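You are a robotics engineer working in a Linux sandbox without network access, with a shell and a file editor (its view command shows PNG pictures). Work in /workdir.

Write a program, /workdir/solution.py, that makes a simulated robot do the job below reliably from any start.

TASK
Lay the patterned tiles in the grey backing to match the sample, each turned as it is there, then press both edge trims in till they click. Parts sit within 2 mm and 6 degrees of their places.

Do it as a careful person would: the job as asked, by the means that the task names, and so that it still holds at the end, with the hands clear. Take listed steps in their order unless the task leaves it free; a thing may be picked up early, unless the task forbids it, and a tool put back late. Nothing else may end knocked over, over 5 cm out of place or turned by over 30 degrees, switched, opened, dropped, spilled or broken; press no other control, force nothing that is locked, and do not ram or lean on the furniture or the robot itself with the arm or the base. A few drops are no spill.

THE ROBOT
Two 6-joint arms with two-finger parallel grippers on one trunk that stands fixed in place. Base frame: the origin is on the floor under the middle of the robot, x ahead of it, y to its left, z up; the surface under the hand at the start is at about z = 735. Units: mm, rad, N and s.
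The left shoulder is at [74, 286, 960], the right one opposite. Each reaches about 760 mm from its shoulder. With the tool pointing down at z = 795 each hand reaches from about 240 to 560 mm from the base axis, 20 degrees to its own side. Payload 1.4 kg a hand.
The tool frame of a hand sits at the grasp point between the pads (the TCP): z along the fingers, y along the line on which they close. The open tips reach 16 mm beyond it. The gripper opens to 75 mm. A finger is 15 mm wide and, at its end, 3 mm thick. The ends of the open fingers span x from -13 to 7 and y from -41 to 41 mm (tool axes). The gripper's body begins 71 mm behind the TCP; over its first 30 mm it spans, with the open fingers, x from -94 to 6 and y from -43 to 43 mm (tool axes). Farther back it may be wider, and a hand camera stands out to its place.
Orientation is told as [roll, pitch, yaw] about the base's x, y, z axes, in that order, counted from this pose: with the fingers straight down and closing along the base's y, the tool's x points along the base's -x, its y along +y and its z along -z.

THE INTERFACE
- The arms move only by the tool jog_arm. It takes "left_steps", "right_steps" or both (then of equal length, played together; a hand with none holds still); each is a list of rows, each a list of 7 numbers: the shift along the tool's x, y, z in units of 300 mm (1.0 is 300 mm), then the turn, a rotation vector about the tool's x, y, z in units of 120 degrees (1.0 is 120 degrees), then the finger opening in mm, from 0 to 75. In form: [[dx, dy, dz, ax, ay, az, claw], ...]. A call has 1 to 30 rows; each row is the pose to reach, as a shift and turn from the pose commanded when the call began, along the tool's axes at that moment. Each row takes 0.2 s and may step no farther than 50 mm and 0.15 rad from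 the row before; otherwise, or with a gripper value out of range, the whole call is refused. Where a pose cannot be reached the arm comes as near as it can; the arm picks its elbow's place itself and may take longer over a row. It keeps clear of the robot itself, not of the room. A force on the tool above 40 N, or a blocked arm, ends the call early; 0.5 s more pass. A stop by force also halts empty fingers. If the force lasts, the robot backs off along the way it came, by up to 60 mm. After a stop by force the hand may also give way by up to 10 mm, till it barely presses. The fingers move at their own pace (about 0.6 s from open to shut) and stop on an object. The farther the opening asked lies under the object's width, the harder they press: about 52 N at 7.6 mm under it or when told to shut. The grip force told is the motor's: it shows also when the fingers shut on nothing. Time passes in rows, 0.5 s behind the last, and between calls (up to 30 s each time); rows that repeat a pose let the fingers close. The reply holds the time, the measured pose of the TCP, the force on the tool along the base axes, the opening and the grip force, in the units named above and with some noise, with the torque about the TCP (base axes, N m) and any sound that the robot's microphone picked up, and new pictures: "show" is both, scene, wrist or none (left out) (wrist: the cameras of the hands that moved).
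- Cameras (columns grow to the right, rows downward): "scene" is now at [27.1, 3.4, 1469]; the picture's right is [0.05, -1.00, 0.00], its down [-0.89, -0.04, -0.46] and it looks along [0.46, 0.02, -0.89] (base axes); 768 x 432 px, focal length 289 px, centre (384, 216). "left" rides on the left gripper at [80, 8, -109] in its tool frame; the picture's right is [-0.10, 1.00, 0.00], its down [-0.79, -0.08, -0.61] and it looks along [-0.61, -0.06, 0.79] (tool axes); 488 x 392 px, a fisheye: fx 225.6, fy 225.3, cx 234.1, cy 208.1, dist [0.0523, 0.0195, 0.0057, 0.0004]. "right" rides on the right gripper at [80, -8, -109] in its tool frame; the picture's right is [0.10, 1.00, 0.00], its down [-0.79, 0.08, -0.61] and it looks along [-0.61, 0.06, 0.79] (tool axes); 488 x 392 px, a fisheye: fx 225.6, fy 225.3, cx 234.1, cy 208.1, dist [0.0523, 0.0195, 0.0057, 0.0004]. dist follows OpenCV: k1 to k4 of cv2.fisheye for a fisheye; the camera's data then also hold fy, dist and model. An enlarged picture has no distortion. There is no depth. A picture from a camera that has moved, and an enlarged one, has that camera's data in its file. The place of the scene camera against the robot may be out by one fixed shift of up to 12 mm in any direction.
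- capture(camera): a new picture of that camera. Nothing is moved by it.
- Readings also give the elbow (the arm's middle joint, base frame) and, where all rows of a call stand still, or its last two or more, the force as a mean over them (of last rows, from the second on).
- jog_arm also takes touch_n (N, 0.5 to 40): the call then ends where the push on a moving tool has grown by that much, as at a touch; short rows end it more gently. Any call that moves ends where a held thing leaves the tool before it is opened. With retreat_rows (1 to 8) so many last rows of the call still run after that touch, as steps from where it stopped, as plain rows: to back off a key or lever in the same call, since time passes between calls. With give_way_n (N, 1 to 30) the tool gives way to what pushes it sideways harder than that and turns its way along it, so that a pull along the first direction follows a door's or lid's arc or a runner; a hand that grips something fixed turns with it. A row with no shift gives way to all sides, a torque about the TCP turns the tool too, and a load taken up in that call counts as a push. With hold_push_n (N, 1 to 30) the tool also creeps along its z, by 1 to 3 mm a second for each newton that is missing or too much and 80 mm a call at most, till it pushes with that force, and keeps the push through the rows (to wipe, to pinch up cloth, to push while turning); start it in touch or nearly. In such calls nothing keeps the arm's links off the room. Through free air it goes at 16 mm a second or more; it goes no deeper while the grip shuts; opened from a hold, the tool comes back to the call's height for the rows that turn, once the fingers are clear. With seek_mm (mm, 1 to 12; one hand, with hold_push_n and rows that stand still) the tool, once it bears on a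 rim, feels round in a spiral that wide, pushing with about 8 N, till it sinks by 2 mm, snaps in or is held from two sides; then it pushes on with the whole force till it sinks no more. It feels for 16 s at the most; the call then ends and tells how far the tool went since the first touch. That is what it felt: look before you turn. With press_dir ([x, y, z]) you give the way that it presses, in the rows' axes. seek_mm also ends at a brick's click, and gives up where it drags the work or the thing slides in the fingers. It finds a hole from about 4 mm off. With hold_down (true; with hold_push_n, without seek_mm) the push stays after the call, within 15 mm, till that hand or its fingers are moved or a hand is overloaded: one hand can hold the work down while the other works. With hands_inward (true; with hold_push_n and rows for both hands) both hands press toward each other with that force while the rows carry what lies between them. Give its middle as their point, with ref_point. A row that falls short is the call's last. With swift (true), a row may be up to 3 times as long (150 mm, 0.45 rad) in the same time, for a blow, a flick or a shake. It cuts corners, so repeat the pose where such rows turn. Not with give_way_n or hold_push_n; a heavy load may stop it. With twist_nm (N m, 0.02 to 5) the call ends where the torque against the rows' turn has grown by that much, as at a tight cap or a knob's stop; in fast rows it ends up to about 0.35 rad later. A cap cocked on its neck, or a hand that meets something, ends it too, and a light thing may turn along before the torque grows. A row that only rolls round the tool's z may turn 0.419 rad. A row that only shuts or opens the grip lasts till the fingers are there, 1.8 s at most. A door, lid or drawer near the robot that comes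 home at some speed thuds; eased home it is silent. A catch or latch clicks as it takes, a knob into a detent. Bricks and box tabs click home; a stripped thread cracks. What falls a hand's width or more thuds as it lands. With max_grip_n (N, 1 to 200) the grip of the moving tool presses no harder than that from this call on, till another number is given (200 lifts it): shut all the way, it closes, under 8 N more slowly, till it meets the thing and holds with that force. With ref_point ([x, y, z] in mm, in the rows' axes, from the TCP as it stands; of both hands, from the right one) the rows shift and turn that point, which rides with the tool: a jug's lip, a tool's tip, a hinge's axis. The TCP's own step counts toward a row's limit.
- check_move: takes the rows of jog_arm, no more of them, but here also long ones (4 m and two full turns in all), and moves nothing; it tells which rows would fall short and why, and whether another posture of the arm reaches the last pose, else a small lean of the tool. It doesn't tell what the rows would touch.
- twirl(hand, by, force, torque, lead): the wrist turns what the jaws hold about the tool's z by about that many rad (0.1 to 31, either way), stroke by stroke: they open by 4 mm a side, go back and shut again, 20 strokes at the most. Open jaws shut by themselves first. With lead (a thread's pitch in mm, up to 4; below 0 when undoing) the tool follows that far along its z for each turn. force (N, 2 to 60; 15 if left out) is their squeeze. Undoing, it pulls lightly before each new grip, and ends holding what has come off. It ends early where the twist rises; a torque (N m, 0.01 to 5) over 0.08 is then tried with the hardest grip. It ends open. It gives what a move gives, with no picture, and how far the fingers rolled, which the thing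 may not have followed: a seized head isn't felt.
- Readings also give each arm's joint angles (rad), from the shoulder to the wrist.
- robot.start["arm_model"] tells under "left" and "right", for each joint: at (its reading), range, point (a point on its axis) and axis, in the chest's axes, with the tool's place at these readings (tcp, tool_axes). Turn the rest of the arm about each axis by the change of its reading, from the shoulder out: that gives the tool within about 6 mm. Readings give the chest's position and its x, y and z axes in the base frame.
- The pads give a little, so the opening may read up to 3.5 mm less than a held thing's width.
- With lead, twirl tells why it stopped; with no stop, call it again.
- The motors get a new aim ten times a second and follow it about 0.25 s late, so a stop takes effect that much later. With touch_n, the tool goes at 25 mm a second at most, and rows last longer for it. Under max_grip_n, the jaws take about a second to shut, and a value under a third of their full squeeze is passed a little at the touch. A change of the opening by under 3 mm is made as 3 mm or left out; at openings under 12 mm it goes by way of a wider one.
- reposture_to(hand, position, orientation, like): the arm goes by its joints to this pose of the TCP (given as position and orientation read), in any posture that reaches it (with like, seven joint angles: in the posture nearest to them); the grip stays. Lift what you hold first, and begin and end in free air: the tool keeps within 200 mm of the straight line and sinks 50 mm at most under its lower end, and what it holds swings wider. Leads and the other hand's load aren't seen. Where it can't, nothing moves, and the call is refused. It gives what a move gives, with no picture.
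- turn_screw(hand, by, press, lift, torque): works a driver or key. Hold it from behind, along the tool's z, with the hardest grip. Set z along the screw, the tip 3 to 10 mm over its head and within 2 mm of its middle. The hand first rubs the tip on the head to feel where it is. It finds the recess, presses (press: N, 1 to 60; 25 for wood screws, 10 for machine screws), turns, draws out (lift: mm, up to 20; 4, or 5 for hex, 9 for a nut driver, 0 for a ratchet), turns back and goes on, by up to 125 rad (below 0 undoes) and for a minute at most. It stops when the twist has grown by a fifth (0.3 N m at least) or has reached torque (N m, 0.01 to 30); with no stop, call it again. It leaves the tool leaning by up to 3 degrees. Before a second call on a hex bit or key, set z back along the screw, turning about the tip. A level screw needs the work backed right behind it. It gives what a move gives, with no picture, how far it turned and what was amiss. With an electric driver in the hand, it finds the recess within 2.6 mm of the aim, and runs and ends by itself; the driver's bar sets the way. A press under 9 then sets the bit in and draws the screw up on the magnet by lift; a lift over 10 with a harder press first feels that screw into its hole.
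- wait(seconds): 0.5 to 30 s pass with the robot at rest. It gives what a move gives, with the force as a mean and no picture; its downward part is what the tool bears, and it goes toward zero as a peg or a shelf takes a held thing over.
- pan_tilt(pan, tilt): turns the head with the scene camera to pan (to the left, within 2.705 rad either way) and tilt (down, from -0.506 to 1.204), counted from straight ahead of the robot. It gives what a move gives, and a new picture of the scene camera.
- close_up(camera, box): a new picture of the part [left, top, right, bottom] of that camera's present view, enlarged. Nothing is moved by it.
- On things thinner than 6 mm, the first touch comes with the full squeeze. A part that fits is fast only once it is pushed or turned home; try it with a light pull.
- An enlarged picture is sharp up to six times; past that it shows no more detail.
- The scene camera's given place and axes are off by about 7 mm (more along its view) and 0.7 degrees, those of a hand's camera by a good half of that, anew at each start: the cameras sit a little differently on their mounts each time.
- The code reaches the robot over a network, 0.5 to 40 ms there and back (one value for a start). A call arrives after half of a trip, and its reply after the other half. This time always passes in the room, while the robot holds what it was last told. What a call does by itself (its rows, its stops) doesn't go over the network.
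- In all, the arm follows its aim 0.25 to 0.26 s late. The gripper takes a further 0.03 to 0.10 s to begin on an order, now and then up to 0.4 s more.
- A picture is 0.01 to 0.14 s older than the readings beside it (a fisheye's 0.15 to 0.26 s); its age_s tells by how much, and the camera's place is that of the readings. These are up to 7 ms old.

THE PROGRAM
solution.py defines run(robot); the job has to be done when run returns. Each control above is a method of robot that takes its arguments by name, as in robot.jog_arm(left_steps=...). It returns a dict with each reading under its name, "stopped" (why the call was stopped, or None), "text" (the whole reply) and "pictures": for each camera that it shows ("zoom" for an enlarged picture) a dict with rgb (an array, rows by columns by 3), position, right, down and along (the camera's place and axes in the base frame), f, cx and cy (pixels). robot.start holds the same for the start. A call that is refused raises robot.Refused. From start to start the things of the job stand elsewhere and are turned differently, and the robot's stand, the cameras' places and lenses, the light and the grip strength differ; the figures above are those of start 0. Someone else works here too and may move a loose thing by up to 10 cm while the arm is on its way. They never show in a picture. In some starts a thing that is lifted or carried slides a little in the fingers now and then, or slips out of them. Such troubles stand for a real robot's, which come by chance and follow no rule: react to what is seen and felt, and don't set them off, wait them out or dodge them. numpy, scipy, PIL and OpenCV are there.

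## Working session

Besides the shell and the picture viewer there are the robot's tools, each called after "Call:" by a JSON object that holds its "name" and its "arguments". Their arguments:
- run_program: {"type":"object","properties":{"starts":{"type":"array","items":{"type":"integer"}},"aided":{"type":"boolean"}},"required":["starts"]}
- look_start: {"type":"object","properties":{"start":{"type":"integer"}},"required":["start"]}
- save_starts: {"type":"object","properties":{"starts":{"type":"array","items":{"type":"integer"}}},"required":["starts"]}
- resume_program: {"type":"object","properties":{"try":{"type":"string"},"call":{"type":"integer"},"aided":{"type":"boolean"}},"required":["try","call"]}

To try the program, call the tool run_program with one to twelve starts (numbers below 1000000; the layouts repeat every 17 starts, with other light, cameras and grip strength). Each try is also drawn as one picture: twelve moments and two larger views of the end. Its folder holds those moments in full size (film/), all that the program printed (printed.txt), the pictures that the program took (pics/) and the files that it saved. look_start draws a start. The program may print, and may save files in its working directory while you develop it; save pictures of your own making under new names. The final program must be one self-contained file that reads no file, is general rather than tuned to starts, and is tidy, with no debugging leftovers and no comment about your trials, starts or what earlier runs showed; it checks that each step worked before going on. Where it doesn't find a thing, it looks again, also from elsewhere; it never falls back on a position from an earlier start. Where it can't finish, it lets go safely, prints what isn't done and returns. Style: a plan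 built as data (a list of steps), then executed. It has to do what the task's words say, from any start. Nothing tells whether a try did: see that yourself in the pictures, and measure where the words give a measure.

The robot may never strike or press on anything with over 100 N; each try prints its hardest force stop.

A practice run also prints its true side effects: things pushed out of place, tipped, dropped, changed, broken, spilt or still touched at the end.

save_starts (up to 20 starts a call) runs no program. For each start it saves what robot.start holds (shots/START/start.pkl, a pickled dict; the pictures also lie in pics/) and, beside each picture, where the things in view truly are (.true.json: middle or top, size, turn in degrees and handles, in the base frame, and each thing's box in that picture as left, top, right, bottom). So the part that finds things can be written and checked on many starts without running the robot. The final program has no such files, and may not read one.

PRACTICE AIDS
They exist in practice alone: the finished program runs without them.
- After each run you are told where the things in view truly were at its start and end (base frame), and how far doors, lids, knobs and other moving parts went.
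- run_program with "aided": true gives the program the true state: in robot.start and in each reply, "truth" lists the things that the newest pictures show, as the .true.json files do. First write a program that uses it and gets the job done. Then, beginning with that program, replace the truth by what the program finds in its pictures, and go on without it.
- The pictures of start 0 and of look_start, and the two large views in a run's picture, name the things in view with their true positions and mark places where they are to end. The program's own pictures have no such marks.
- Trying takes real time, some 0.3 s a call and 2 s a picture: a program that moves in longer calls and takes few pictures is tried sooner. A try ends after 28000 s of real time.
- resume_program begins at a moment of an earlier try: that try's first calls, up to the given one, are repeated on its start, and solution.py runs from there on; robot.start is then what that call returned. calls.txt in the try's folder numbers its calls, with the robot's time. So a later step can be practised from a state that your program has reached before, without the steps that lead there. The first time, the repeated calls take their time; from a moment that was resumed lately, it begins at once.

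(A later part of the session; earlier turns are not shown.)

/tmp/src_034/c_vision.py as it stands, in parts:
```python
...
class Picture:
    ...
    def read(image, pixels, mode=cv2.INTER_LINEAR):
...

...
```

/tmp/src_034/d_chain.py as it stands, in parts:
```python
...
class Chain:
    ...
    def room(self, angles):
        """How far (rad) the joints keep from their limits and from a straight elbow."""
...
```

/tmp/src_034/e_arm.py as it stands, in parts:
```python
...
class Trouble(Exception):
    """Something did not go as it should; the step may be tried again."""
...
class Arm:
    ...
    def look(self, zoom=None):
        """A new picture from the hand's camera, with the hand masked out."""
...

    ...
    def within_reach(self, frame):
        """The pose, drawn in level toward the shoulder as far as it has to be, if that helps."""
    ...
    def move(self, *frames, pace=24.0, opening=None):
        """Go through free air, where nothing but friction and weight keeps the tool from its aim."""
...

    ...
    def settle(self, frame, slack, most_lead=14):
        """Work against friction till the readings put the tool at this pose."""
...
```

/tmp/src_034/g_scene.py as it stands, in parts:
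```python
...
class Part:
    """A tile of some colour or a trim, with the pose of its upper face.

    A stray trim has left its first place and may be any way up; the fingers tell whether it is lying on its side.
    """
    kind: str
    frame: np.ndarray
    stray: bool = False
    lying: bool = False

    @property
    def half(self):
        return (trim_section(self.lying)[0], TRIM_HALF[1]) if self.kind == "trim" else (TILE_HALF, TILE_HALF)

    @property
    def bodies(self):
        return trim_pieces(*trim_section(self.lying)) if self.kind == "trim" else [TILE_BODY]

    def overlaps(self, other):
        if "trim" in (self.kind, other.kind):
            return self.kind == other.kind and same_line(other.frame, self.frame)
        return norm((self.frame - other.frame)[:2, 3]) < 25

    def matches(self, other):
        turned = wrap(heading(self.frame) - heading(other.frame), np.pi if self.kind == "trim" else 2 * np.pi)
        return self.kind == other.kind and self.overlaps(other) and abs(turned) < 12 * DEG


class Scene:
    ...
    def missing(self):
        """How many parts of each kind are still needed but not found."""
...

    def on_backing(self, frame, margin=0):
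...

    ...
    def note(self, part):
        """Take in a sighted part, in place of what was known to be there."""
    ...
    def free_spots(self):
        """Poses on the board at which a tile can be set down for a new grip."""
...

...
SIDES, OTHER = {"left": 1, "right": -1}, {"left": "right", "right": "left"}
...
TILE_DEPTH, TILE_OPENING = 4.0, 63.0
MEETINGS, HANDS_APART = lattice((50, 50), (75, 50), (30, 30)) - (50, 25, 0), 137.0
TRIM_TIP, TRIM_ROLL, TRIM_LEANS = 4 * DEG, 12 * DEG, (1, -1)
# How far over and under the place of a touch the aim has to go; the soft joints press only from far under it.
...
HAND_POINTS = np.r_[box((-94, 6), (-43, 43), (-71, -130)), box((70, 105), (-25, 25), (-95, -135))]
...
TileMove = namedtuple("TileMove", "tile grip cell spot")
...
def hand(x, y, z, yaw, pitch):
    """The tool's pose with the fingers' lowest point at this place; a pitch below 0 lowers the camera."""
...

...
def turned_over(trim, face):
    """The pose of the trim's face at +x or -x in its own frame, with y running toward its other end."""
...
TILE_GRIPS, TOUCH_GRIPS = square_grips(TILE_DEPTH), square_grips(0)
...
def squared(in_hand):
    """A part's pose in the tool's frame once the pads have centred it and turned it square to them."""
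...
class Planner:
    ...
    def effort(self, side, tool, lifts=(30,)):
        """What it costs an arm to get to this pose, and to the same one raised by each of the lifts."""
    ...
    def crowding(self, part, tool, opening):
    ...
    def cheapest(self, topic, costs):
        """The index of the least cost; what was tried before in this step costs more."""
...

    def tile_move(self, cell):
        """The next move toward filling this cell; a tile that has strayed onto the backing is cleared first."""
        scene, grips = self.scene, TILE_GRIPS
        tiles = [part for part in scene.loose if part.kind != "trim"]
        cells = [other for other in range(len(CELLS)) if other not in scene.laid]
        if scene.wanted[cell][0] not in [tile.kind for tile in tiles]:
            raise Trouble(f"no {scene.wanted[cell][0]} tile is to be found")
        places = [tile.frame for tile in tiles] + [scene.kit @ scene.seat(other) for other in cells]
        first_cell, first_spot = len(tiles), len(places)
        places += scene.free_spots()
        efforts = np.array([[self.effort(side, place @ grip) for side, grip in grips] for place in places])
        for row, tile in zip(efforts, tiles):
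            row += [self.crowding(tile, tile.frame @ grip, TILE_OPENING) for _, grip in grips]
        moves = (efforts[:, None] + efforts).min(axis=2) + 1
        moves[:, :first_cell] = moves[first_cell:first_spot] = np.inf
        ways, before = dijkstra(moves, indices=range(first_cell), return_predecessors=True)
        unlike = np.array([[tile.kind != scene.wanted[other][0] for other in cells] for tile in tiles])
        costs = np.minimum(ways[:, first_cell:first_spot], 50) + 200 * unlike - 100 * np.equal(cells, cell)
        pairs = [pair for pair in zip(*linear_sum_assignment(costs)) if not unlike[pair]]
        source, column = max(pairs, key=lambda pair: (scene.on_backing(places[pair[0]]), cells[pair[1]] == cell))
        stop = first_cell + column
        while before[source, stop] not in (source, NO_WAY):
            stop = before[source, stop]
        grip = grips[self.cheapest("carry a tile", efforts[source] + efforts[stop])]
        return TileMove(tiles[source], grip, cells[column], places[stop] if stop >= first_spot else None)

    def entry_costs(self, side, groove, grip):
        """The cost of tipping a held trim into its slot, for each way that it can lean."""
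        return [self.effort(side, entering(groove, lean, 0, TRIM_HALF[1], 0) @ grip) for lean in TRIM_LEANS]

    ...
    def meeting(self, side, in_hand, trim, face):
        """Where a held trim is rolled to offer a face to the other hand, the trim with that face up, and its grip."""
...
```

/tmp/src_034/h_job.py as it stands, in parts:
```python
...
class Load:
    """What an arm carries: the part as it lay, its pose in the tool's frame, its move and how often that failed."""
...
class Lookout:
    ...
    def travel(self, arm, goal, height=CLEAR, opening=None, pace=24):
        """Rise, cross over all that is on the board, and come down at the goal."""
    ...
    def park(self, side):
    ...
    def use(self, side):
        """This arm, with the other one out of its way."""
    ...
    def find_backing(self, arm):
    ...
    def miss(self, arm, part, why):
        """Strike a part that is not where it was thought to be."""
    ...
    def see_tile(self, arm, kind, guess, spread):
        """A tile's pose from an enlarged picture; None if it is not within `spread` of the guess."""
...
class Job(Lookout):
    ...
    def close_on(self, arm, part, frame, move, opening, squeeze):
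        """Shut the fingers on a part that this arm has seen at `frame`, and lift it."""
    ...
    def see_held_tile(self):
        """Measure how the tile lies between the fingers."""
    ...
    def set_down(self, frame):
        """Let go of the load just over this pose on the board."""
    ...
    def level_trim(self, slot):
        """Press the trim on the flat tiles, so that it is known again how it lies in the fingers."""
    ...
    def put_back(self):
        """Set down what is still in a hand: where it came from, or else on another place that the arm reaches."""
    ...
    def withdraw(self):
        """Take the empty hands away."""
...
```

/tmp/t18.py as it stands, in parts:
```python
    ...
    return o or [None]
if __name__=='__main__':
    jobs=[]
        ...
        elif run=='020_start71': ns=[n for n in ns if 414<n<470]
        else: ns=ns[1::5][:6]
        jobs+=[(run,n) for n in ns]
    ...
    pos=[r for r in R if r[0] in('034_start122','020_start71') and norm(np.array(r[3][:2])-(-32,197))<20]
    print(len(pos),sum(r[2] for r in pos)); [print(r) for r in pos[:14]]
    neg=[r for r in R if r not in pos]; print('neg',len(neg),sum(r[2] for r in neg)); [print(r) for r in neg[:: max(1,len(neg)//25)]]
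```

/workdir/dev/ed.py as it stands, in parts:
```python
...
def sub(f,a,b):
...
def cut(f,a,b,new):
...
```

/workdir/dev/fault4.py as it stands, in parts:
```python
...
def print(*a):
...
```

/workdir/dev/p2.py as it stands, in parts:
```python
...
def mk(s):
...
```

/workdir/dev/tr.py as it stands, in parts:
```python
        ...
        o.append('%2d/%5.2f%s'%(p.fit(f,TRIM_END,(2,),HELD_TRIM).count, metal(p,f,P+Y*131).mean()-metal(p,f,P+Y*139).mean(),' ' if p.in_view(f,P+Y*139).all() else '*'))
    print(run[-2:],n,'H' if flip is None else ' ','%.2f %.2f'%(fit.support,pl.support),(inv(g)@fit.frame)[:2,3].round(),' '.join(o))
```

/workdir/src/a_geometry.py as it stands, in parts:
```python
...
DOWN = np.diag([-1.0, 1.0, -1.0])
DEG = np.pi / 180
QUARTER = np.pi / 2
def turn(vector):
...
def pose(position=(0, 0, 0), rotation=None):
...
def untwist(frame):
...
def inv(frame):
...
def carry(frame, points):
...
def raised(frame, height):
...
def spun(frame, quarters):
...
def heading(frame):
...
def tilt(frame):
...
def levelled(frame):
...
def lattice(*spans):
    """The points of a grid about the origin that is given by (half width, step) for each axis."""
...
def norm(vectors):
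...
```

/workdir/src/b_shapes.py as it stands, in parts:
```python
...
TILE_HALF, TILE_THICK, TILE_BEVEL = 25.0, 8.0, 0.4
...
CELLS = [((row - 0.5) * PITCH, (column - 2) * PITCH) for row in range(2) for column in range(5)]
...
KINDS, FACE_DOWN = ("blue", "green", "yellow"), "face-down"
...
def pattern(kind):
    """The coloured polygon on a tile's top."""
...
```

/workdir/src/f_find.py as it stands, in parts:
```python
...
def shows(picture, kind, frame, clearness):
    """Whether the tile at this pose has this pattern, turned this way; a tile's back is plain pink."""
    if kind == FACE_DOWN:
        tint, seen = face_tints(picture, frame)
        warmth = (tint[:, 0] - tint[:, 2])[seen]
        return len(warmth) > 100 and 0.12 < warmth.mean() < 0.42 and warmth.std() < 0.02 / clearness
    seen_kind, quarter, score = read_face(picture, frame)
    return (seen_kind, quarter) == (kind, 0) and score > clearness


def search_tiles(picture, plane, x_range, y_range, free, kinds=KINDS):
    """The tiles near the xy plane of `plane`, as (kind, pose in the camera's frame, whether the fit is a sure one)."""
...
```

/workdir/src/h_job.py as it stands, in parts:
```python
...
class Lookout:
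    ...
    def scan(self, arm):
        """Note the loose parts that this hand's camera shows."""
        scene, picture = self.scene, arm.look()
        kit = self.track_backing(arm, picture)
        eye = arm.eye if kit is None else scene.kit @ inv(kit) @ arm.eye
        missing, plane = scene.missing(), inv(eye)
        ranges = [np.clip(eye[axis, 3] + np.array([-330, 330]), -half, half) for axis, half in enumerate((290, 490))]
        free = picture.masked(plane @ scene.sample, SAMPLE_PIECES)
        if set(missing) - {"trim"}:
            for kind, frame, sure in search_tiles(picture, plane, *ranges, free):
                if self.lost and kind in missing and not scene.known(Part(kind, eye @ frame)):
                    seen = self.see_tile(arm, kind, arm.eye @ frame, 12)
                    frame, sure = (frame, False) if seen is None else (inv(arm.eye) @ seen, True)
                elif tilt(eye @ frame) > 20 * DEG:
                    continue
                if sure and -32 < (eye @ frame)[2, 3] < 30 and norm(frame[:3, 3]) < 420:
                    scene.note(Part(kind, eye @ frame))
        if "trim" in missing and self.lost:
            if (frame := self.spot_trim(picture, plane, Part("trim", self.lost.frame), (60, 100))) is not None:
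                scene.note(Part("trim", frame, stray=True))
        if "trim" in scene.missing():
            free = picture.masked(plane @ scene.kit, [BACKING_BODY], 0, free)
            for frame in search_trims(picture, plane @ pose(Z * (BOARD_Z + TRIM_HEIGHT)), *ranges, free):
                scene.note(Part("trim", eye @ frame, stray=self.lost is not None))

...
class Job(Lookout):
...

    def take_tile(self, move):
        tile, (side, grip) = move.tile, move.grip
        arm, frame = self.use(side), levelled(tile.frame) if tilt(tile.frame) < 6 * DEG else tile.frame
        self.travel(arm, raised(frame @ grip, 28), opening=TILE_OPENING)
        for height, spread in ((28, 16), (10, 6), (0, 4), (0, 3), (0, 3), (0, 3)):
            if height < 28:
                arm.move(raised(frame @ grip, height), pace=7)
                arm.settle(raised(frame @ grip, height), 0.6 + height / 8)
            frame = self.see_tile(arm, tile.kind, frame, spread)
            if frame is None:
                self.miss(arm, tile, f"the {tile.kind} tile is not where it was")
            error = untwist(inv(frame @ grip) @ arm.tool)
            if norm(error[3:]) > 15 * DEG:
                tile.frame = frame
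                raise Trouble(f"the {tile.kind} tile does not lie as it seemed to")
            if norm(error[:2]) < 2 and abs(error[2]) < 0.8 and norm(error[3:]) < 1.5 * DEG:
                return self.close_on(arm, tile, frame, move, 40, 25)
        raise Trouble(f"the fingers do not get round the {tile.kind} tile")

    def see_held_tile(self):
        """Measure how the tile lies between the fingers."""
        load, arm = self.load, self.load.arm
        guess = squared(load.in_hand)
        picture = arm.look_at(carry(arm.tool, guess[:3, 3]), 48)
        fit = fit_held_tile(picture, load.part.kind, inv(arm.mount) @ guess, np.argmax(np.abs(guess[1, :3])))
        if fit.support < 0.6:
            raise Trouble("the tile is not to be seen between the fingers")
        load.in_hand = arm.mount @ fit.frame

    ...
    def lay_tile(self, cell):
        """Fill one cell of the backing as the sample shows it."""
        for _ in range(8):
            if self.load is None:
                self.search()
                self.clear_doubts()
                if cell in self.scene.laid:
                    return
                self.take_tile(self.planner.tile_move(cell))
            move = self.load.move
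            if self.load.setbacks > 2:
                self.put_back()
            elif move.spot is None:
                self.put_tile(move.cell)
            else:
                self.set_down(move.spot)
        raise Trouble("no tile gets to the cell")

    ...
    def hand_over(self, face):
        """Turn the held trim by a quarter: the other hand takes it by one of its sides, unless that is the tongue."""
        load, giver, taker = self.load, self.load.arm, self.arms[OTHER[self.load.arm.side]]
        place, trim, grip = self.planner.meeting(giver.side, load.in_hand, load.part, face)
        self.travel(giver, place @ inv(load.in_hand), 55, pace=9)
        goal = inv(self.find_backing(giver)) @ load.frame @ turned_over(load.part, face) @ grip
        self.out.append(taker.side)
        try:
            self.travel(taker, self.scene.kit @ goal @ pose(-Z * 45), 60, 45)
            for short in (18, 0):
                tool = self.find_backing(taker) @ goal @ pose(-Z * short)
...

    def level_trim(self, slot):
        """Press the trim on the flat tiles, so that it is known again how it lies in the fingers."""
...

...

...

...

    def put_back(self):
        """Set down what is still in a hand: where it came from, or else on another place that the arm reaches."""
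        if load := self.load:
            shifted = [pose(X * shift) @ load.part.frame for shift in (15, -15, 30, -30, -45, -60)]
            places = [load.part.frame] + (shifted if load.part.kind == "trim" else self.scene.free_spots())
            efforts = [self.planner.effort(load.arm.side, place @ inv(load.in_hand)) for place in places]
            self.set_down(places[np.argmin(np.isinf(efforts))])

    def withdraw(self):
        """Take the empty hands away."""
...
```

```bash
cd /workdir; sed -i 's/    neg=\[r for r in R if r not in pos\]/    neg=[r for r in R if r not in pos and r[2] and not (abs(r[3][0])<52 and abs(r[3][1])<125)]/; s/ns=ns\[1::5\]\[:6\]/ns=ns[::2][:25]/; s/\[print(r) for r in pos\[:14\]\]//' /tmp/t18.py; timeout 560 python3 /tmp/t18.py
cat > /tmp/e21.py <<'E'
exec(open('dev/ed.py').read())
sub('f_find.py','''warmth.std() < 0.02 / clearness''','''warmth.std() < 0.012 / clearness''')
# scene and planner
sub('g_scene.py','''    """A tile of some colour or a trim, with the pose of its upper face.
''','''    """A tile of some colour, a tile that lies face down or a trim, with the pose of its upper face.
''')
sub('g_scene.py','''TRIM_TIP, TRIM_ROLL, TRIM_LEANS =''','''FLIPS = lattice((60, 60), (60, 60), (20, 20)) + (-60, -60, 90)
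TRIM_TIP, TRIM_ROLL, TRIM_LEANS =''')
sub('g_scene.py','''        tiles = [part for part in scene.loose if part.kind != "trim"]
        cells = [other for other in range(len(CELLS)) if other not in scene.laid]
''','''        tiles = [part for part in scene.loose if part.kind in KINDS]
        cells = [other for other in range(len(CELLS)) if other not in scene.laid]
        backs = [part for part in scene.loose if part.kind == FACE_DOWN]
        if backs and len(tiles) < len(cells):
            grip = grips[self.cheapest("turn a tile over", self.taking_costs(backs[0]))]
            return TileMove(backs[0], grip, None, None)
''')
sub('g_scene.py','''        efforts = np.array([[self.effort(side, place @ grip) for side, grip in grips] for place in places])
        for row, tile in zip(efforts, tiles):
            row += [self.crowding(tile, tile.frame @ grip, TILE_OPENING) for _, grip in grips]
''','''        efforts = np.array([self.taking_costs(tile) for tile in tiles]
                           + [[self.effort(side, place @ grip) for side, grip in grips] for place in places[first_cell:]])
''')
sub('g_scene.py','''    def tile_move(self, cell):
        """The next move toward filling this cell; a tile that has strayed onto the backing is cleared first."""
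''','''    def taking_costs(self, tile):
        tools = [(side, tile.frame @ grip) for side, grip in TILE_GRIPS]
        return [self.effort(side, tool) + self.crowding(tile, tool, TILE_OPENING) for side, tool in tools]

    def tile_move(self, cell):
        """The next move toward filling this cell; a tile that lies face down or on the backing is seen to first."""
''')
sub('g_scene.py','''    def entry_costs(self, side, groove, grip):''','''    def flip(self, side, in_hand):
        """Where a face-down tile is held on edge for the other hand, and that hand's pose on it in the back's frame."""
        options, costs = [], []
        for (x, y, roll), eighth, quarter, pitch in itertools.product(FLIPS, range(8), range(4), (0, -25)):
            grip = FAR_FACE @ hand(0, 0, -TILE_DEPTH, quarter * QUARTER, pitch * DEG)
            if abs((in_hand @ grip)[1, 1]) < 0.5:
                place = self.scene.kit @ spun(pose((x, y, 115), turn(-X * SIDES[side] * roll * DEG)), eighth / 2)
                tools = [(side, place @ inv(in_hand)), (OTHER[side], place @ grip),
                         (OTHER[side], place @ pose(-Z * 45) @ grip)]
                clear = all(carry(tool, HAND_POINTS)[:, 2].min() > 35 for _, tool in tools)
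                options.append((place, grip))
                costs.append(sum(self.effort(*each, (0,)) for each in tools) if clear else np.inf)
        return options[self.cheapest("hand over the tile", costs)]

    def resting_place(self, side, part, in_hand):
        """Where a held part can be set down: about where it lay or, better for a tile, on a free spot."""
        if part.kind == "trim":
            options = [(abs(shift) / 10, pose(X * shift) @ part.frame) for shift in range(-60, 31, 15)]
        else:
            options = [(0, spot) for spot in self.scene.free_spots()]
            options += [(1, spun(part.frame, quarter)) for quarter in range(4)]
        costs = [cost + self.effort(side, place @ inv(in_hand)) for cost, place in options]
        return options[self.cheapest("set down what is held", costs)][1]

    def entry_costs(self, side, groove, grip):''')
sub('g_scene.py','''FLIPS = lattice''','''FAR_FACE = pose(-Z * TILE_THICK, DOWN)
FLIPS = lattice''')
# job
sub('h_job.py','''                    scene.note(Part(kind, eye @ frame))
        if "trim" in missing and self.lost:''','''                    scene.note(Part(kind, eye @ frame))
        if self.lost and set(scene.missing()) - {"trim"}:
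            for kind, frame, sure in search_tiles(picture, plane, *ranges, free, [FACE_DOWN]):
                if sure and not scene.on_backing(eye @ frame, -30) and norm(frame[:3, 3]) < 350:
                    scene.note(Part(kind, eye @ frame))
        if "trim" in missing and self.lost:''')
cut('h_job.py','''    def take_tile(self, move):''','''    def see_held_tile(self):''','''    def get_round(self, arm, tile, frame, grip):
        """Bring the open fingers round a tile, looking on the way; the tile's pose as this arm then sees it."""
        for height, spread in ((28, 16), (10, 6), (0, 4), (0, 3), (0, 3), (0, 3)):
            if height < 28:
                arm.move(frame @ pose(Z * height) @ grip, pace=7)
                arm.settle(frame @ pose(Z * height) @ grip, 0.6 + height / 8)
            frame = self.see_tile(arm, tile.kind, frame, spread)
            if frame is None:
                self.miss(arm, tile, f"the {tile.kind} tile is not where it was")
            error = untwist(inv(frame @ grip) @ arm.tool)
            if norm(error[3:]) > 15 * DEG:
                tile.frame = frame
                raise Trouble(f"the {tile.kind} tile does not lie as it seemed to")
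            if norm(error[:2]) < 2 and abs(error[2]) < 0.8 and norm(error[3:]) < 1.5 * DEG:
                return frame
        raise Trouble(f"the fingers do not get round the {tile.kind} tile")

    def take_tile(self, move):
        tile, (side, grip) = move.tile, move.grip
        arm, frame = self.use(side), levelled(tile.frame) if tilt(tile.frame) < 6 * DEG else tile.frame
        self.travel(arm, raised(frame @ grip, 28), opening=TILE_OPENING)
        self.close_on(arm, tile, self.get_round(arm, tile, frame, grip), move, 40, 25)

    @contextmanager
    def second_hand(self, opening):
        """The other arm, for taking over the load; afterwards the hand that is left without it opens and leaves."""
        load, taker = self.load, self.arms[OTHER[self.load.arm.side]]
        self.out.append(taker.side)
        try:
            yield taker
        finally:
            free = taker if self.load is load else load.arm
            free.grip(opening)
            free.move(free.within_reach(free.tool @ pose(-Z * 45)), pace=8)
            self.park(free.side)

    def turn_over(self):
        """Hold a face-down tile on edge, and take it with the other hand from the side of its pattern."""
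        load, giver = self.load, self.load.arm
        place, grip = self.planner.flip(giver.side, load.in_hand)
        self.travel(giver, place @ inv(load.in_hand), 100, pace=12)
        with self.second_hand(TILE_OPENING) as taker:
            self.travel(taker, load.frame @ pose(-Z * 30) @ grip, 100, TILE_OPENING, 12)
            picture, face = taker.look(), load.frame @ FAR_FACE
            sightings = search_tiles(picture, inv(taker.eye) @ face, (-70, 70), (-70, 70), picture.free)
            if not sightings:
                raise Trouble("the tile shows no pattern to the other hand")
            tile = Part(sightings[0][0], taker.eye @ sightings[0][1])
            quarter = round(heading(inv(face) @ tile.frame) / QUARTER)
            frame = self.get_round(taker, tile, tile.frame, inv(spun(FAR_FACE, quarter)) @ grip)
            taker.grip(40, 25)
            if (taken := Load(taker, Part(tile.kind, load.part.frame), squared(inv(taker.tool) @ frame), None)).hold:
                self.load = taken

''')
sub('h_job.py','''            if self.load.setbacks > 2:
                self.put_back()
''','''            if move is None or self.load.setbacks > 2:
                self.put_back()
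            elif move.cell is None:
                self.turn_over()
''')
cut('h_job.py','''        load, giver, taker = self.load, self.load.arm, self.arms[OTHER''','''    def level_trim(self, slot):''','''        load, giver = self.load, self.load.arm
        place, trim, grip = self.planner.meeting(giver.side, load.in_hand, load.part, face)
        self.travel(giver, place @ inv(load.in_hand), 55, pace=9)
        goal = inv(self.find_backing(giver)) @ load.frame @ turned_over(load.part, face) @ grip
        with self.second_hand(45) as taker:
            self.travel(taker, self.scene.kit @ goal @ pose(-Z * 45), 60, 45)
            for short in (18, 0):
                tool = self.find_backing(taker) @ goal @ pose(-Z * short)
                taker.move(tool, pace=6)
                taker.settle(tool, 0.7 + short / 10)
            taker.grip(0)
            if (taken := Load(taker, trim, inv(grip), None)).hold in ("head", "flanks"):
                self.load = taken

''')
cut('h_job.py','''    def put_back(self):''','''    def withdraw(self):''','''    def put_back(self):
        """Set down what is still in a hand."""
        if load := self.load:
            self.set_down(self.planner.resting_place(load.arm.side, load.part, load.in_hand))

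''')
sub('h_job.py','''        """Fill one cell of the backing as the sample shows it."""
        for _ in range(8):''','''        """Fill one cell of the backing as the sample shows it."""
        for _ in range(12):''')
E
python3 /tmp/e21.py; awk 'length>120{print FILENAME": "$0}' src/*.py; grep -n "def spun" -A3 src/a_geometry.py
cat > /tmp/t19.py <<'E'
src=open('dev/p2.py').read(); exec(src[:src.index("if __name__")])
for s in (0,1,3,5,7,8,10):
    j,b=mk(s)
    for side in SIDES:
      for pitch in (0,-30):
        t=time.time(); j.planner.tried.clear(); ih=inv(hand(0,0,-4,0,pitch*DEG))
        place,grip=j.planner.flip(side,ih); g=place@inv(ih); k=place@grip
        print(s,side,pitch,'%.1fs'%(time.time()-t),place[:3,3]+b,'giver z',g[:3,2],'x',g[:3,0],'taker z',k[:3,2],'x',k[:3,0],'%.2f %.2f'%(j.arms[side].room(g),j.arms[OTHER[side]].room(k)))
E
python3 /tmp/t19.py | cut -c1-190 | head -28
```

```text
428 782 62.41054677963257
28 19
neg 17 17
('020_start66', 497, True, [99.0, -164.0, 0.0], 2, 0.33, 0.022, 350)
('020_start68', 620, True, [-242.0, -147.0, -1.0], 1, 0.18, 0.009, 325)
('020_start69', 693, True, [18.0, -222.0, 2.0], 2, 0.24, 0.032, 456)
('020_start71', 429, True, [100.0, 189.0, -0.0], 2, 0.36, 0.01, 397)
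('020_start71', 443, True, [105.0, 175.0, -2.0], 1, 0.37, 0.015, 330)
('020_start71', 456, True, [-280.0, -237.0, 1.0], 1, 0.2, 0.011, 323)
('020_start71', 464, True, [19.0, -221.0, 1.0], 2, 0.36, 0.029, 356)
('020_start71', 466, True, [55.0, -264.0, -2.0], 1, 0.41, 0.036, 358)
('020_start73', 533, True, [20.0, -221.0, 3.0], 4, 0.3, 0.029, 354)
('020_start75', 549, True, [-236.0, 390.0, 14.0], 5, 0.22, 0.019, 261)
('020_start75', 561, True, [-232.0, 40.0, 6.0], 1, 0.13, 0.016, 358)
('025_start85', 403, True, [-241.0, -145.0, -2.0], 2, 0.21, 0.01, 333)
('028_start109', 597, True, [41.0, -182.0, -2.0], 0, 0.35, 0.035, 252)
('034_start122', 592, True, [106.0, 175.0, -1.0], 2, 0.42, 0.02, 316)
('034_start122', 609, True, [16.0, -220.0, 4.0], 4, 0.41, 0.03, 354)
('034_start122', 611, True, [23.0, -185.0, 3.0], 3, 0.41, 0.034, 315)
('034_start146', 8, True, [110.0, 225.0, 1.0], 1, 0.17, 0.033, 380)
src/g_scene.py:                            + [[self.effort(side, place @ grip) for side, grip in grips] for place in places[first_cell:]])
68:def spun(frame, quarters):
69-    return frame @ flat(0, 0, 0, quarters * QUARTER)
70-
71-
0 left 0 0.1s [415. -95. 880.] giver z [ 0. -1. -0.] x [-1.  0.  0.] taker z [-0.    0.91 -0.42] x [0.   0.42 0.91] 0.28 0.39
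0 left -30 0.2s [415. -35. 880.] giver z [ 0.35 -0.87 -0.35] x [-0.61 -0.5   0.61] taker z [-0.3   0.91 -0.3 ] x [0.64 0.42 0.64] 0.08 0.05Traceback (most recent call last):
  File "/tmp/t19.py", line 7, in <module>
    place,grip=j.planner.flip(side,ih); g=place@inv(ih); k=place@grip
               ~~~~~~~~~~~~~~^^^^^^^^^
  File "/workdir/src/g_scene.py", line 321, in flip
    return options[self.cheapest("hand over the tile", costs)]
                   ~~~~~~~~~~~~~^^^^^^^^^^^^^^^^^^^^^^^^^^^^^
  File "/workdir/src/g_scene.py", line 266, in cheapest
    raise Trouble(f"no arm can reach to {topic}")
Trouble: no arm can reach to hand over the tile
```

```bash
cd /workdir; wc -l src/*.py; cat dev/build.sh; cat src/g_scene.py
```

```text
   106 src/a_geometry.py
   172 src/b_shapes.py
   172 src/c_vision.py
    67 src/d_chain.py
   222 src/e_arm.py
   240 src/f_find.py
   388 src/g_scene.py
   724 src/h_job.py
    52 src/i_plan.py
  2143 total
#!/bin/bash
cd /workdir; cat src/*.py "$@" > solution.py; python3 -m py_compile solution.py && wc -l solution.py


# ---------------------------------------------------------------- what is known of the scene

SLOTS = (-SLOT_X, SLOT_X)
TRIM_RESTING = 15.5
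BACKING_BODY = box((-BACKING_HALF[0], BACKING_HALF[0]), (-BACKING_HALF[1], BACKING_HALF[1]), (BOARD_Z, RIB_TOP))
SAMPLE_PIECES = [box((-95, 125), (y, y + 80), (-30, 8)) for y in range(-160, 160, 80)]


@dataclass(eq=False)
class Part:
    """A tile of some colour, a tile that lies face down or a trim, with the pose of its upper face.

    A stray trim has left its first place and may be any way up; the fingers tell whether it is lying on its side.
    """
    kind: str
    frame: np.ndarray
    stray: bool = False
    lying: bool = False

    @property
    def half(self):
        return (trim_section(self.lying)[0], TRIM_HALF[1]) if self.kind == "trim" else (TILE_HALF, TILE_HALF)

    @property
    def bodies(self):
        return trim_pieces(*trim_section(self.lying)) if self.kind == "trim" else [TILE_BODY]

    def overlaps(self, other):
        if "trim" in (self.kind, other.kind):
            return self.kind == other.kind and same_line(other.frame, self.frame)
        return norm((self.frame - other.frame)[:2, 3]) < 25

    def matches(self, other):
        turned = wrap(heading(self.frame) - heading(other.frame), np.pi if self.kind == "trim" else 2 * np.pi)
        return self.kind == other.kind and self.overlaps(other) and abs(turned) < 12 * DEG


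class Scene:
    """The parts and their places.  Poses are in the frame that the backing had when it was first seen."""

    def __init__(self):
        self.kit, self.sample, self.wanted = np.eye(4), None, []
        self.loose, self.laid, self.doubtful, self.slotted = [], set(), set(), set()
        self.spots = [flat(-130, y, BOARD_Z + TILE_THICK) for y in range(-140, 141, 70)]

    def seat(self, cell):
        """Where a cell's tile belongs, in the backing's frame."""
        return spun(flat(*CELLS[cell], TILE_THICK), self.wanted[cell][1])

    def fitted(self):
        """The parts that lie in the backing, in its frame."""
        return ([Part(self.wanted[cell][0], self.seat(cell)) for cell in self.laid]
                + [Part("trim", flat(SLOTS[slot], 0, TRIM_RESTING)) for slot in self.slotted])

    def missing(self):
        """How many parts of each kind are still needed but not found."""
        needed = [kind for cell, (kind, _) in enumerate(self.wanted) if cell not in self.laid]
        needed += ["trim"] * (len(SLOTS) - len(self.slotted))
        return Counter(needed) - Counter(part.kind for part in self.loose)

    def on_backing(self, frame, margin=0):
        return np.all(np.abs(carry(inv(self.kit), frame[:3, 3])[:2]) < np.add(BACKING_HALF, margin))

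    def along_slot(self, frame):
        """The empty slot along which a trim at this pose lies, if any; grey on grey, it shows only roughly there."""
        local = inv(self.kit) @ frame
        slot, parallel = int(local[0, 3] > 0), abs(wrap(heading(local), np.pi)) < 10 * DEG
        past_tiles = self.on_backing(frame) and abs(local[0, 3]) > PITCH - 1
        return slot if past_tiles and parallel and slot not in self.slotted else None

    def resting(self, frame, lying=False):
        """A trim's pose if it rests at this place: along a slot, on the tiles or on the board."""
        if (slot := self.along_slot(frame)) is not None:
            y = carry(inv(self.kit), frame[:3, 3])[1]
            return self.kit @ pose((0, y, TRIM_RESTING)) @ mouth(slot, frame)
        floor = TILE_THICK if self.on_backing(frame) else BOARD_Z
        return flat(*frame[:2, 3], floor + trim_section(lying)[1], heading(frame))

    def opening_for(self, trim):
        return 44.0 if self.along_slot(trim.frame) is not None else 31.0 if trim.lying else 25.0

    def marks(self):
        """Points in the backing's frame that do not look grey: on the patterns and in empty slots."""
        points = [carry(self.seat(cell), FACE[FACES[self.wanted[cell][0], 0] > 0]) for cell in self.laid]
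        groove = lattice((1.5, 3), (132, 3), (0, 1))
        points += [groove + X * x for slot, x in enumerate(SLOTS) if slot not in self.slotted]
        return np.concatenate(points)

    def near_seat(self, cell, frame):
        """Whether a tile at this pose in the backing's frame is within a push of a cell's seat."""
        offset = inv(self.seat(cell)) @ frame
        return norm(offset[:2, 3]) < 12 and abs(heading(offset)) < 15 * DEG

    def known(self, part):
        """Whether a sighted part is one that is known to lie just so."""
        fitted = [Part(other.kind, self.kit @ other.frame) for other in self.fitted()]
        return any(part.matches(other) for other in self.loose + fitted)

    def note(self, part):
        """Take in a sighted part, in place of what was known to be there."""
        self.loose = [other for other in self.loose if not part.overlaps(other)]
        if self.known(part):
            return
        for cell, (kind, _) in enumerate(self.wanted):
            if kind == part.kind and cell not in self.laid and self.near_seat(cell, inv(self.kit) @ part.frame):
                return self.fill(cell)
        self.loose.append(part)

    def fill(self, cell):
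        """Count a cell as filled, by a tile that has yet to be looked at closely."""
        self.laid.add(cell)
        self.doubtful.add(cell)

    def sunk(self, points, but=None):
        """How deep the deepest of the points lies under the top of a known thing."""
        tops = [(part.frame, part.half) for part in self.loose if part is not but]
        tops += [(self.kit @ part.frame, part.half) for part in self.fitted()] + [(self.kit, BACKING_HALF)]
        depth = -np.inf
        for frame, half in tops:
            local = carry(inv(frame), points)
            over = np.all(np.abs(local[:, :2]) < np.add(half, 1), axis=1)
            depth = max(depth, -local[over, 2].min(initial=np.inf))
        return depth

    def free_spots(self):
        """Poses on the board at which a tile can be set down for a new grip."""
        room = lattice((42, 7), (42, 7), (0, 1)) - Z * TILE_THICK
        return [spun(spot, quarter) for spot in self.spots if self.sunk(carry(spot, room)) < 0 for quarter in range(4)]

    def near_sample(self, points):
        if self.sample is None:
            return False
        local = carry(inv(self.sample), points)
        return np.any((np.abs(local[:, 0] - 15) < 115) & (np.abs(local[:, 1]) < 170) & (local[:, 2] < 14))


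# ---------------------------------------------------------------- choosing grips

SIDES, OTHER = {"left": 1, "right": -1}, {"left": "right", "right": "left"}
LEANS = np.array([0, -10, -20, -30, -40, 10, 20]) * DEG
ROLLS = np.arange(-24, 31, 2) * DEG
TILE_DEPTH, TILE_OPENING = 4.0, 63.0
MEETINGS, HANDS_APART = lattice((50, 50), (75, 50), (30, 30)) - (50, 25, 0), 137.0
FAR_FACE = pose(-Z * TILE_THICK, DOWN)
FLIPS = lattice((60, 60), (60, 60), (20, 20)) + (-60, -60, 90)
TRIM_TIP, TRIM_ROLL, TRIM_LEANS = 4 * DEG, 12 * DEG, (1, -1)
# How far over and under the place of a touch the aim has to go; the soft joints press only from far under it.
TOUCHING, PRESSING = (20,), (20, -105)
FINGER_ENDS = box((-3.9, 7), (0, 2.7), (TIP,))
SHUT_TIPS = np.concatenate([box((-3.9 - 0.9 * up, 7), (-2.7 - up / 5, 2.7 + up / 5), (TIP - up,)) for up in range(5)])
HAND_POINTS = np.r_[box((-94, 6), (-43, 43), (-71, -130)), box((70, 105), (-25, 25), (-95, -135))]

# The arm that takes a part, and the tool's pose in the part's frame.
Grip = namedtuple("Grip", "side frame")
# A tile goes to its cell, or to a spot on the board where no one grip serves for the whole way.
TileMove = namedtuple("TileMove", "tile grip cell spot")
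# The grip on a trim counts from `place`: its pose with y running toward the camera.
TrimMove = namedtuple("TrimMove", "trim place grip")
NO_WAY = -9999


def hand(x, y, z, yaw, pitch):
    """The tool's pose with the fingers' lowest point at this place; a pitch below 0 lowers the camera."""
    lowest = pose((5.4 * np.sign(pitch) - 1.5, 0, -TIP))
    return pose((x, y, z), turn(Z * yaw) @ DOWN @ turn(Y * pitch)) @ lowest


def finger_ends(tool, opening):
    return carry(tool, np.concatenate([(FINGER_ENDS + Y * opening / 2) * (1, side, 1) for side in (1, -1)]))


def square_grips(depth):
    return [Grip(side, hand(0, 0, -depth, quarter * QUARTER, pitch))
            for side in SIDES for quarter in range(4) for pitch in LEANS]


def trim_grip(trim, offset, pitch):
    """The tool's pose on a trim.  A stray one is taken so shallowly that its tongue can be told from its head."""
    return hand(0, offset, -7.0 if trim.lying else -5.5 if trim.stray else -8.5, -QUARTER, pitch)


def turned_over(trim, face):
    """The pose of the trim's face at +x or -x in its own frame, with y running toward its other end."""
    half_width, height = trim_section(trim.lying)
    return spun(pose((face * half_width, 0, -height / 2), turn(Y * face * QUARTER)), 2)


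def pusher(yaw, lean):
    """The tool's pose for a push along x with the shut fingertips, which then reach to x = 0 and down to z = 0."""
    rotation = turn(Z * yaw) @ DOWN @ turn(lean)
    tips = SHUT_TIPS @ rotation.T
    tips = tips[tips[:, 2] < tips[:, 2].min() + 3]
    return pose(-np.array([tips[:, 0].max(), tips[:, 1].mean(), tips[:, 2].min()]), rotation)


TILE_GRIPS, TOUCH_GRIPS = square_grips(TILE_DEPTH), square_grips(0)
PUSH_GRIPS = [Grip(side, pusher(yaw, lean)) for side in SIDES for yaw in (-QUARTER, QUARTER)
              for lean in np.r_[np.outer(LEANS, Y), np.outer(LEANS[1:5], X), np.outer(LEANS[1:5], -X)]]


def squared(in_hand):
    """A part's pose in the tool's frame once the pads have centred it and turned it square to them."""
    axis = in_hand[:3, np.argmax(np.abs(in_hand[1, :3]))]
    sine = np.cross(axis * np.sign(axis[1]), Y)
    return pose(in_hand[:3, 3] * (1, 0, 1), turn(sine / np.sinc(np.arcsin(norm(sine)) / np.pi)) @ in_hand[:3, :3])


def away(frame):
    """1 if the frame's x points away from the robot, else -1."""
    return 1 if frame[0, 0] > 0 else -1


def mouth(slot, trim):
    """The middle of a slot's mouth in the backing's frame, facing the same way as a trim at this pose."""
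    return spun(flat(SLOTS[slot], 0, 0), 1 - away(trim))


def beside(slot, trim):
    """A trim's pose in the backing's frame when it stands on the tiles next to a slot, facing as it does at `trim`."""
    return pose((-np.sign(SLOTS[slot]) * 30, 0, TILE_THICK + TRIM_HEIGHT)) @ mouth(slot, trim)


def entering(groove, lean, x, y, z, share=1.0):
    """A trim's pose with one lower corner of its tongue at this place in the slot, tipped toward that corner.

    `lean` is 1 or -1 and picks the corner.  x counts from the middle of the slot, away from the corner's side;
    y runs toward the end that the camera sees.
    """
    tipped = turn(-X * TRIM_TIP * share) @ turn(-Y * TRIM_ROLL * share * lean)
    return groove @ pose((x * lean, y, z), tipped) @ pose((TONGUE_HALF * lean, -TRIM_HALF[1], TRIM_HEIGHT))


class Planner:
    """Chooses the arm and the grip for each move, by what the arms reach with the least lean."""

    def __init__(self, arms, scene):
        self.arms, self.scene, self.tried = arms, scene, Counter()

    def effort(self, side, tool, lifts=(30,)):
        """What it costs an arm to get to this pose, and to the same one raised by each of the lifts."""
        arm, room = self.arms[side], np.inf
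        for lift in (0, *lifts):
            room = min(room, arm.room(raised(tool, lift)))
            if room < 0.05:
                return np.inf
        intrusion = arm.intrusion(raised(tool, min(0, *lifts)))
        if intrusion > 12 or self.scene.near_sample(carry(tool, HAND_POINTS)):
            return np.inf
        return 1.3 * (np.pi - tilt(tool)) ** 2 + 2 * max(0.0, 0.15 - room) + intrusion / 4 + 4 * arm.is_barred(tool)

    def crowding(self, part, tool, opening):
        depth = self.scene.sunk(finger_ends(tool, opening), but=part)
        return max(0.0, depth + 1) / 2

    def hemmed_in(self, move):
        """Whether a trim is so close beside the backing that a finger would come down on the rim."""
        ends = finger_ends(move.place @ move.grip.frame, self.scene.opening_for(move.trim) + 4)
        return any(end[2] < 0 and self.scene.on_backing(pose(end)) for end in ends)

    def cheapest(self, topic, costs):
        """The index of the least cost; what was tried before in this step costs more."""
        costs = [cost + 0.5 * self.tried[topic, index] for index, cost in enumerate(costs)]
        if not np.isfinite(min(costs, default=np.inf)):
            raise Trouble(f"no arm can reach to {topic}")
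        index = int(np.argmin(costs))
        self.tried[topic, index] += 1
        return index

    def touch(self, topic, frame, grips, lifts, prefer):
        """The best of these grips for getting the fingertips to a frame."""
        costs = [self.effort(side, frame @ grip, lifts) + 0.1 * (side != prefer) for side, grip in grips]
        return grips[self.cheapest(topic, costs)]

    def taking_costs(self, tile):
        tools = [(side, tile.frame @ grip) for side, grip in TILE_GRIPS]
        return [self.effort(side, tool) + self.crowding(tile, tool, TILE_OPENING) for side, tool in tools]

    def tile_move(self, cell):
        """The next move toward filling this cell; a tile that lies face down or on the backing is seen to first."""
        scene, grips = self.scene, TILE_GRIPS
        tiles = [part for part in scene.loose if part.kind in KINDS]
        cells = [other for other in range(len(CELLS)) if other not in scene.laid]
        backs = [part for part in scene.loose if part.kind == FACE_DOWN]
        if backs and len(tiles) < len(cells):
            grip = grips[self.cheapest("turn a tile over", self.taking_costs(backs[0]))]
            return TileMove(backs[0], grip, None, None)
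        if scene.wanted[cell][0] not in [tile.kind for tile in tiles]:
            raise Trouble(f"no {scene.wanted[cell][0]} tile is to be found")
        places = [tile.frame for tile in tiles] + [scene.kit @ scene.seat(other) for other in cells]
        first_cell, first_spot = len(tiles), len(places)
        places += scene.free_spots()
        efforts = np.array([self.taking_costs(tile) for tile in tiles]
                           + [[self.effort(side, place @ grip) for side, grip in grips] for place in places[first_cell:]])
        moves = (efforts[:, None] + efforts).min(axis=2) + 1
        moves[:, :first_cell] = moves[first_cell:first_spot] = np.inf
        ways, before = dijkstra(moves, indices=range(first_cell), return_predecessors=True)
        unlike = np.array([[tile.kind != scene.wanted[other][0] for other in cells] for tile in tiles])
        costs = np.minimum(ways[:, first_cell:first_spot], 50) + 200 * unlike - 100 * np.equal(cells, cell)
        pairs = [pair for pair in zip(*linear_sum_assignment(costs)) if not unlike[pair]]
        source, column = max(pairs, key=lambda pair: (scene.on_backing(places[pair[0]]), cells[pair[1]] == cell))
        stop = first_cell + column
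        while before[source, stop] not in (source, NO_WAY):
            stop = before[source, stop]
        grip = grips[self.cheapest("carry a tile", efforts[source] + efforts[stop])]
        return TileMove(tiles[source], grip, cells[column], places[stop] if stop >= first_spot else None)

    def flip(self, side, in_hand):
        """Where a face-down tile is held on edge for the other hand, and that hand's pose on it in the back's frame."""
        options, costs = [], []
        for (x, y, roll), eighth, quarter, pitch in itertools.product(FLIPS, range(8), range(4), (0, -25)):
            grip = FAR_FACE @ hand(0, 0, -TILE_DEPTH, quarter * QUARTER, pitch * DEG)
            if abs((in_hand @ grip)[1, 1]) < 0.5:
                place = self.scene.kit @ spun(pose((x, y, 115), turn(-X * SIDES[side] * roll * DEG)), eighth / 2)
                tools = [(side, place @ inv(in_hand)), (OTHER[side], place @ grip),
                         (OTHER[side], place @ pose(-Z * 45) @ grip)]
                clear = all(carry(tool, HAND_POINTS)[:, 2].min() > 35 for _, tool in tools)
                options.append((place, grip))
                costs.append(sum(self.effort(*each, (0,)) for each in tools) if clear else np.inf)
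        return options[self.cheapest("hand over the tile", costs)]

    def resting_place(self, side, part, in_hand):
        """Where a held part can be set down: about where it lay or, better for a tile, on a free spot."""
        if part.kind == "trim":
            options = [(abs(shift) / 10, pose(X * shift) @ part.frame) for shift in range(-60, 31, 15)]
        else:
            options = [(0, spot) for spot in self.scene.free_spots()]
            options += [(1, spun(part.frame, quarter)) for quarter in range(4)]
        costs = [cost + self.effort(side, place @ inv(in_hand)) for cost, place in options]
        return options[self.cheapest("set down what is held", costs)][1]

    def entry_costs(self, side, groove, grip):
        """The cost of tipping a held trim into its slot, for each way that it can lean."""
        return [self.effort(side, entering(groove, lean, 0, TRIM_HALF[1], 0) @ grip) for lean in TRIM_LEANS]

    def insertion_cost(self, side, slot, place, grip):
        """The cost of levelling, tipping in and pressing a trim that is taken at this pose."""
        groove = self.scene.kit @ mouth(slot, place)
        return (self.effort(side, self.scene.kit @ beside(slot, place) @ grip, (12,))
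                + min(self.entry_costs(side, groove, grip))
                + self.effort(side, raised(groove, TRIM_RESTING) @ grip, PRESSING))

    def trim_lean(self, side, groove, grip):
        return TRIM_LEANS[self.cheapest("tip the trim into its slot", self.entry_costs(side, groove, grip))]

    def rolled(self, side, place, square):
        """The cost of a grip on a trim, and that grip, rolled about the trim as far as the arm's reach asks for."""
        tips = pose(Z * carry(square, Z * TIP)[2])
        grips = [pose(-Z * 5 * abs(roll)) @ tips @ pose(rotation=turn(-Y * roll * away(place))) @ inv(tips) @ square
                 for roll in ROLLS]
        costs = [self.effort(side, place @ grip, (12,)) + 6 * abs(roll) for roll, grip in zip(ROLLS, grips)]
        return min(costs), grips[np.argmin(costs)]

    def trim_move(self, slot):
        """The trim for a slot and the grip on it: off its middle, so that the camera sees its near end."""
        scene, moves, costs = self.scene, [], []
        trims = sorted((part for part in scene.loose if part.kind == "trim"),
                       key=lambda trim: (not scene.on_backing(trim.frame), trim.frame[0, 3]))
        if not trims:
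            raise Trouble("no trim is to be found")
        for trim, side, flip, offset, pitch in itertools.product(trims, SIDES, (0, 2), (45, 65), LEANS[:4]):
            place, square = spun(trim.frame, flip), trim_grip(trim, offset, pitch)
            if trim.lying:
                cost = 3 * (away(place) != SIDES[side]) - offset / 100
            else:
                cost = self.insertion_cost(side, slot, place, square) + offset / 100
            if np.isfinite(cost):
                effort, grip = self.rolled(side, place, square)
                moves.append(TrimMove(trim, place, Grip(side, grip)))
                crowding = self.crowding(trim, place @ grip, scene.opening_for(trim))
                costs.append(cost + effort + crowding + 2 * trims.index(trim))
        return moves[self.cheapest("carry a trim", costs)]

    def meeting(self, side, in_hand, trim, face):
        """Where a held trim is rolled to offer a face to the other hand, the trim with that face up, and its grip."""
        turned, options, costs = turned_over(trim, face), [], []
        for (x, y, yaw), roll, pitch in itertools.product(MEETINGS, (35, 45, 55), (0, -20, -35)):
            place = spun(flat(x, y, 65, yaw * DEG), 1 - SIDES[side]) @ pose(rotation=turn(-Y * face * roll * DEG))
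            place = self.scene.kit @ place
            taken = Part("trim", self.scene.resting(place @ turned, not trim.lying), True, not trim.lying)
            grip = trim_grip(taken, HANDS_APART - inv(in_hand)[1, 3], pitch * DEG)
            tool, levelling = place @ turned @ grip, self.scene.kit @ beside(0, taken.frame) @ grip
            options.append((place, taken, grip))
            costs.append(self.effort(side, place @ inv(in_hand), TOUCHING) + self.effort(OTHER[side], tool, TOUCHING)
                         + sum(self.effort(OTHER[side], frame) for frame in (tool @ pose(-Z * 45), levelling)) / 10
                         + np.hypot(x, y / 2) / 200)
        return options[self.cheapest("hand over the trim", costs)]
```

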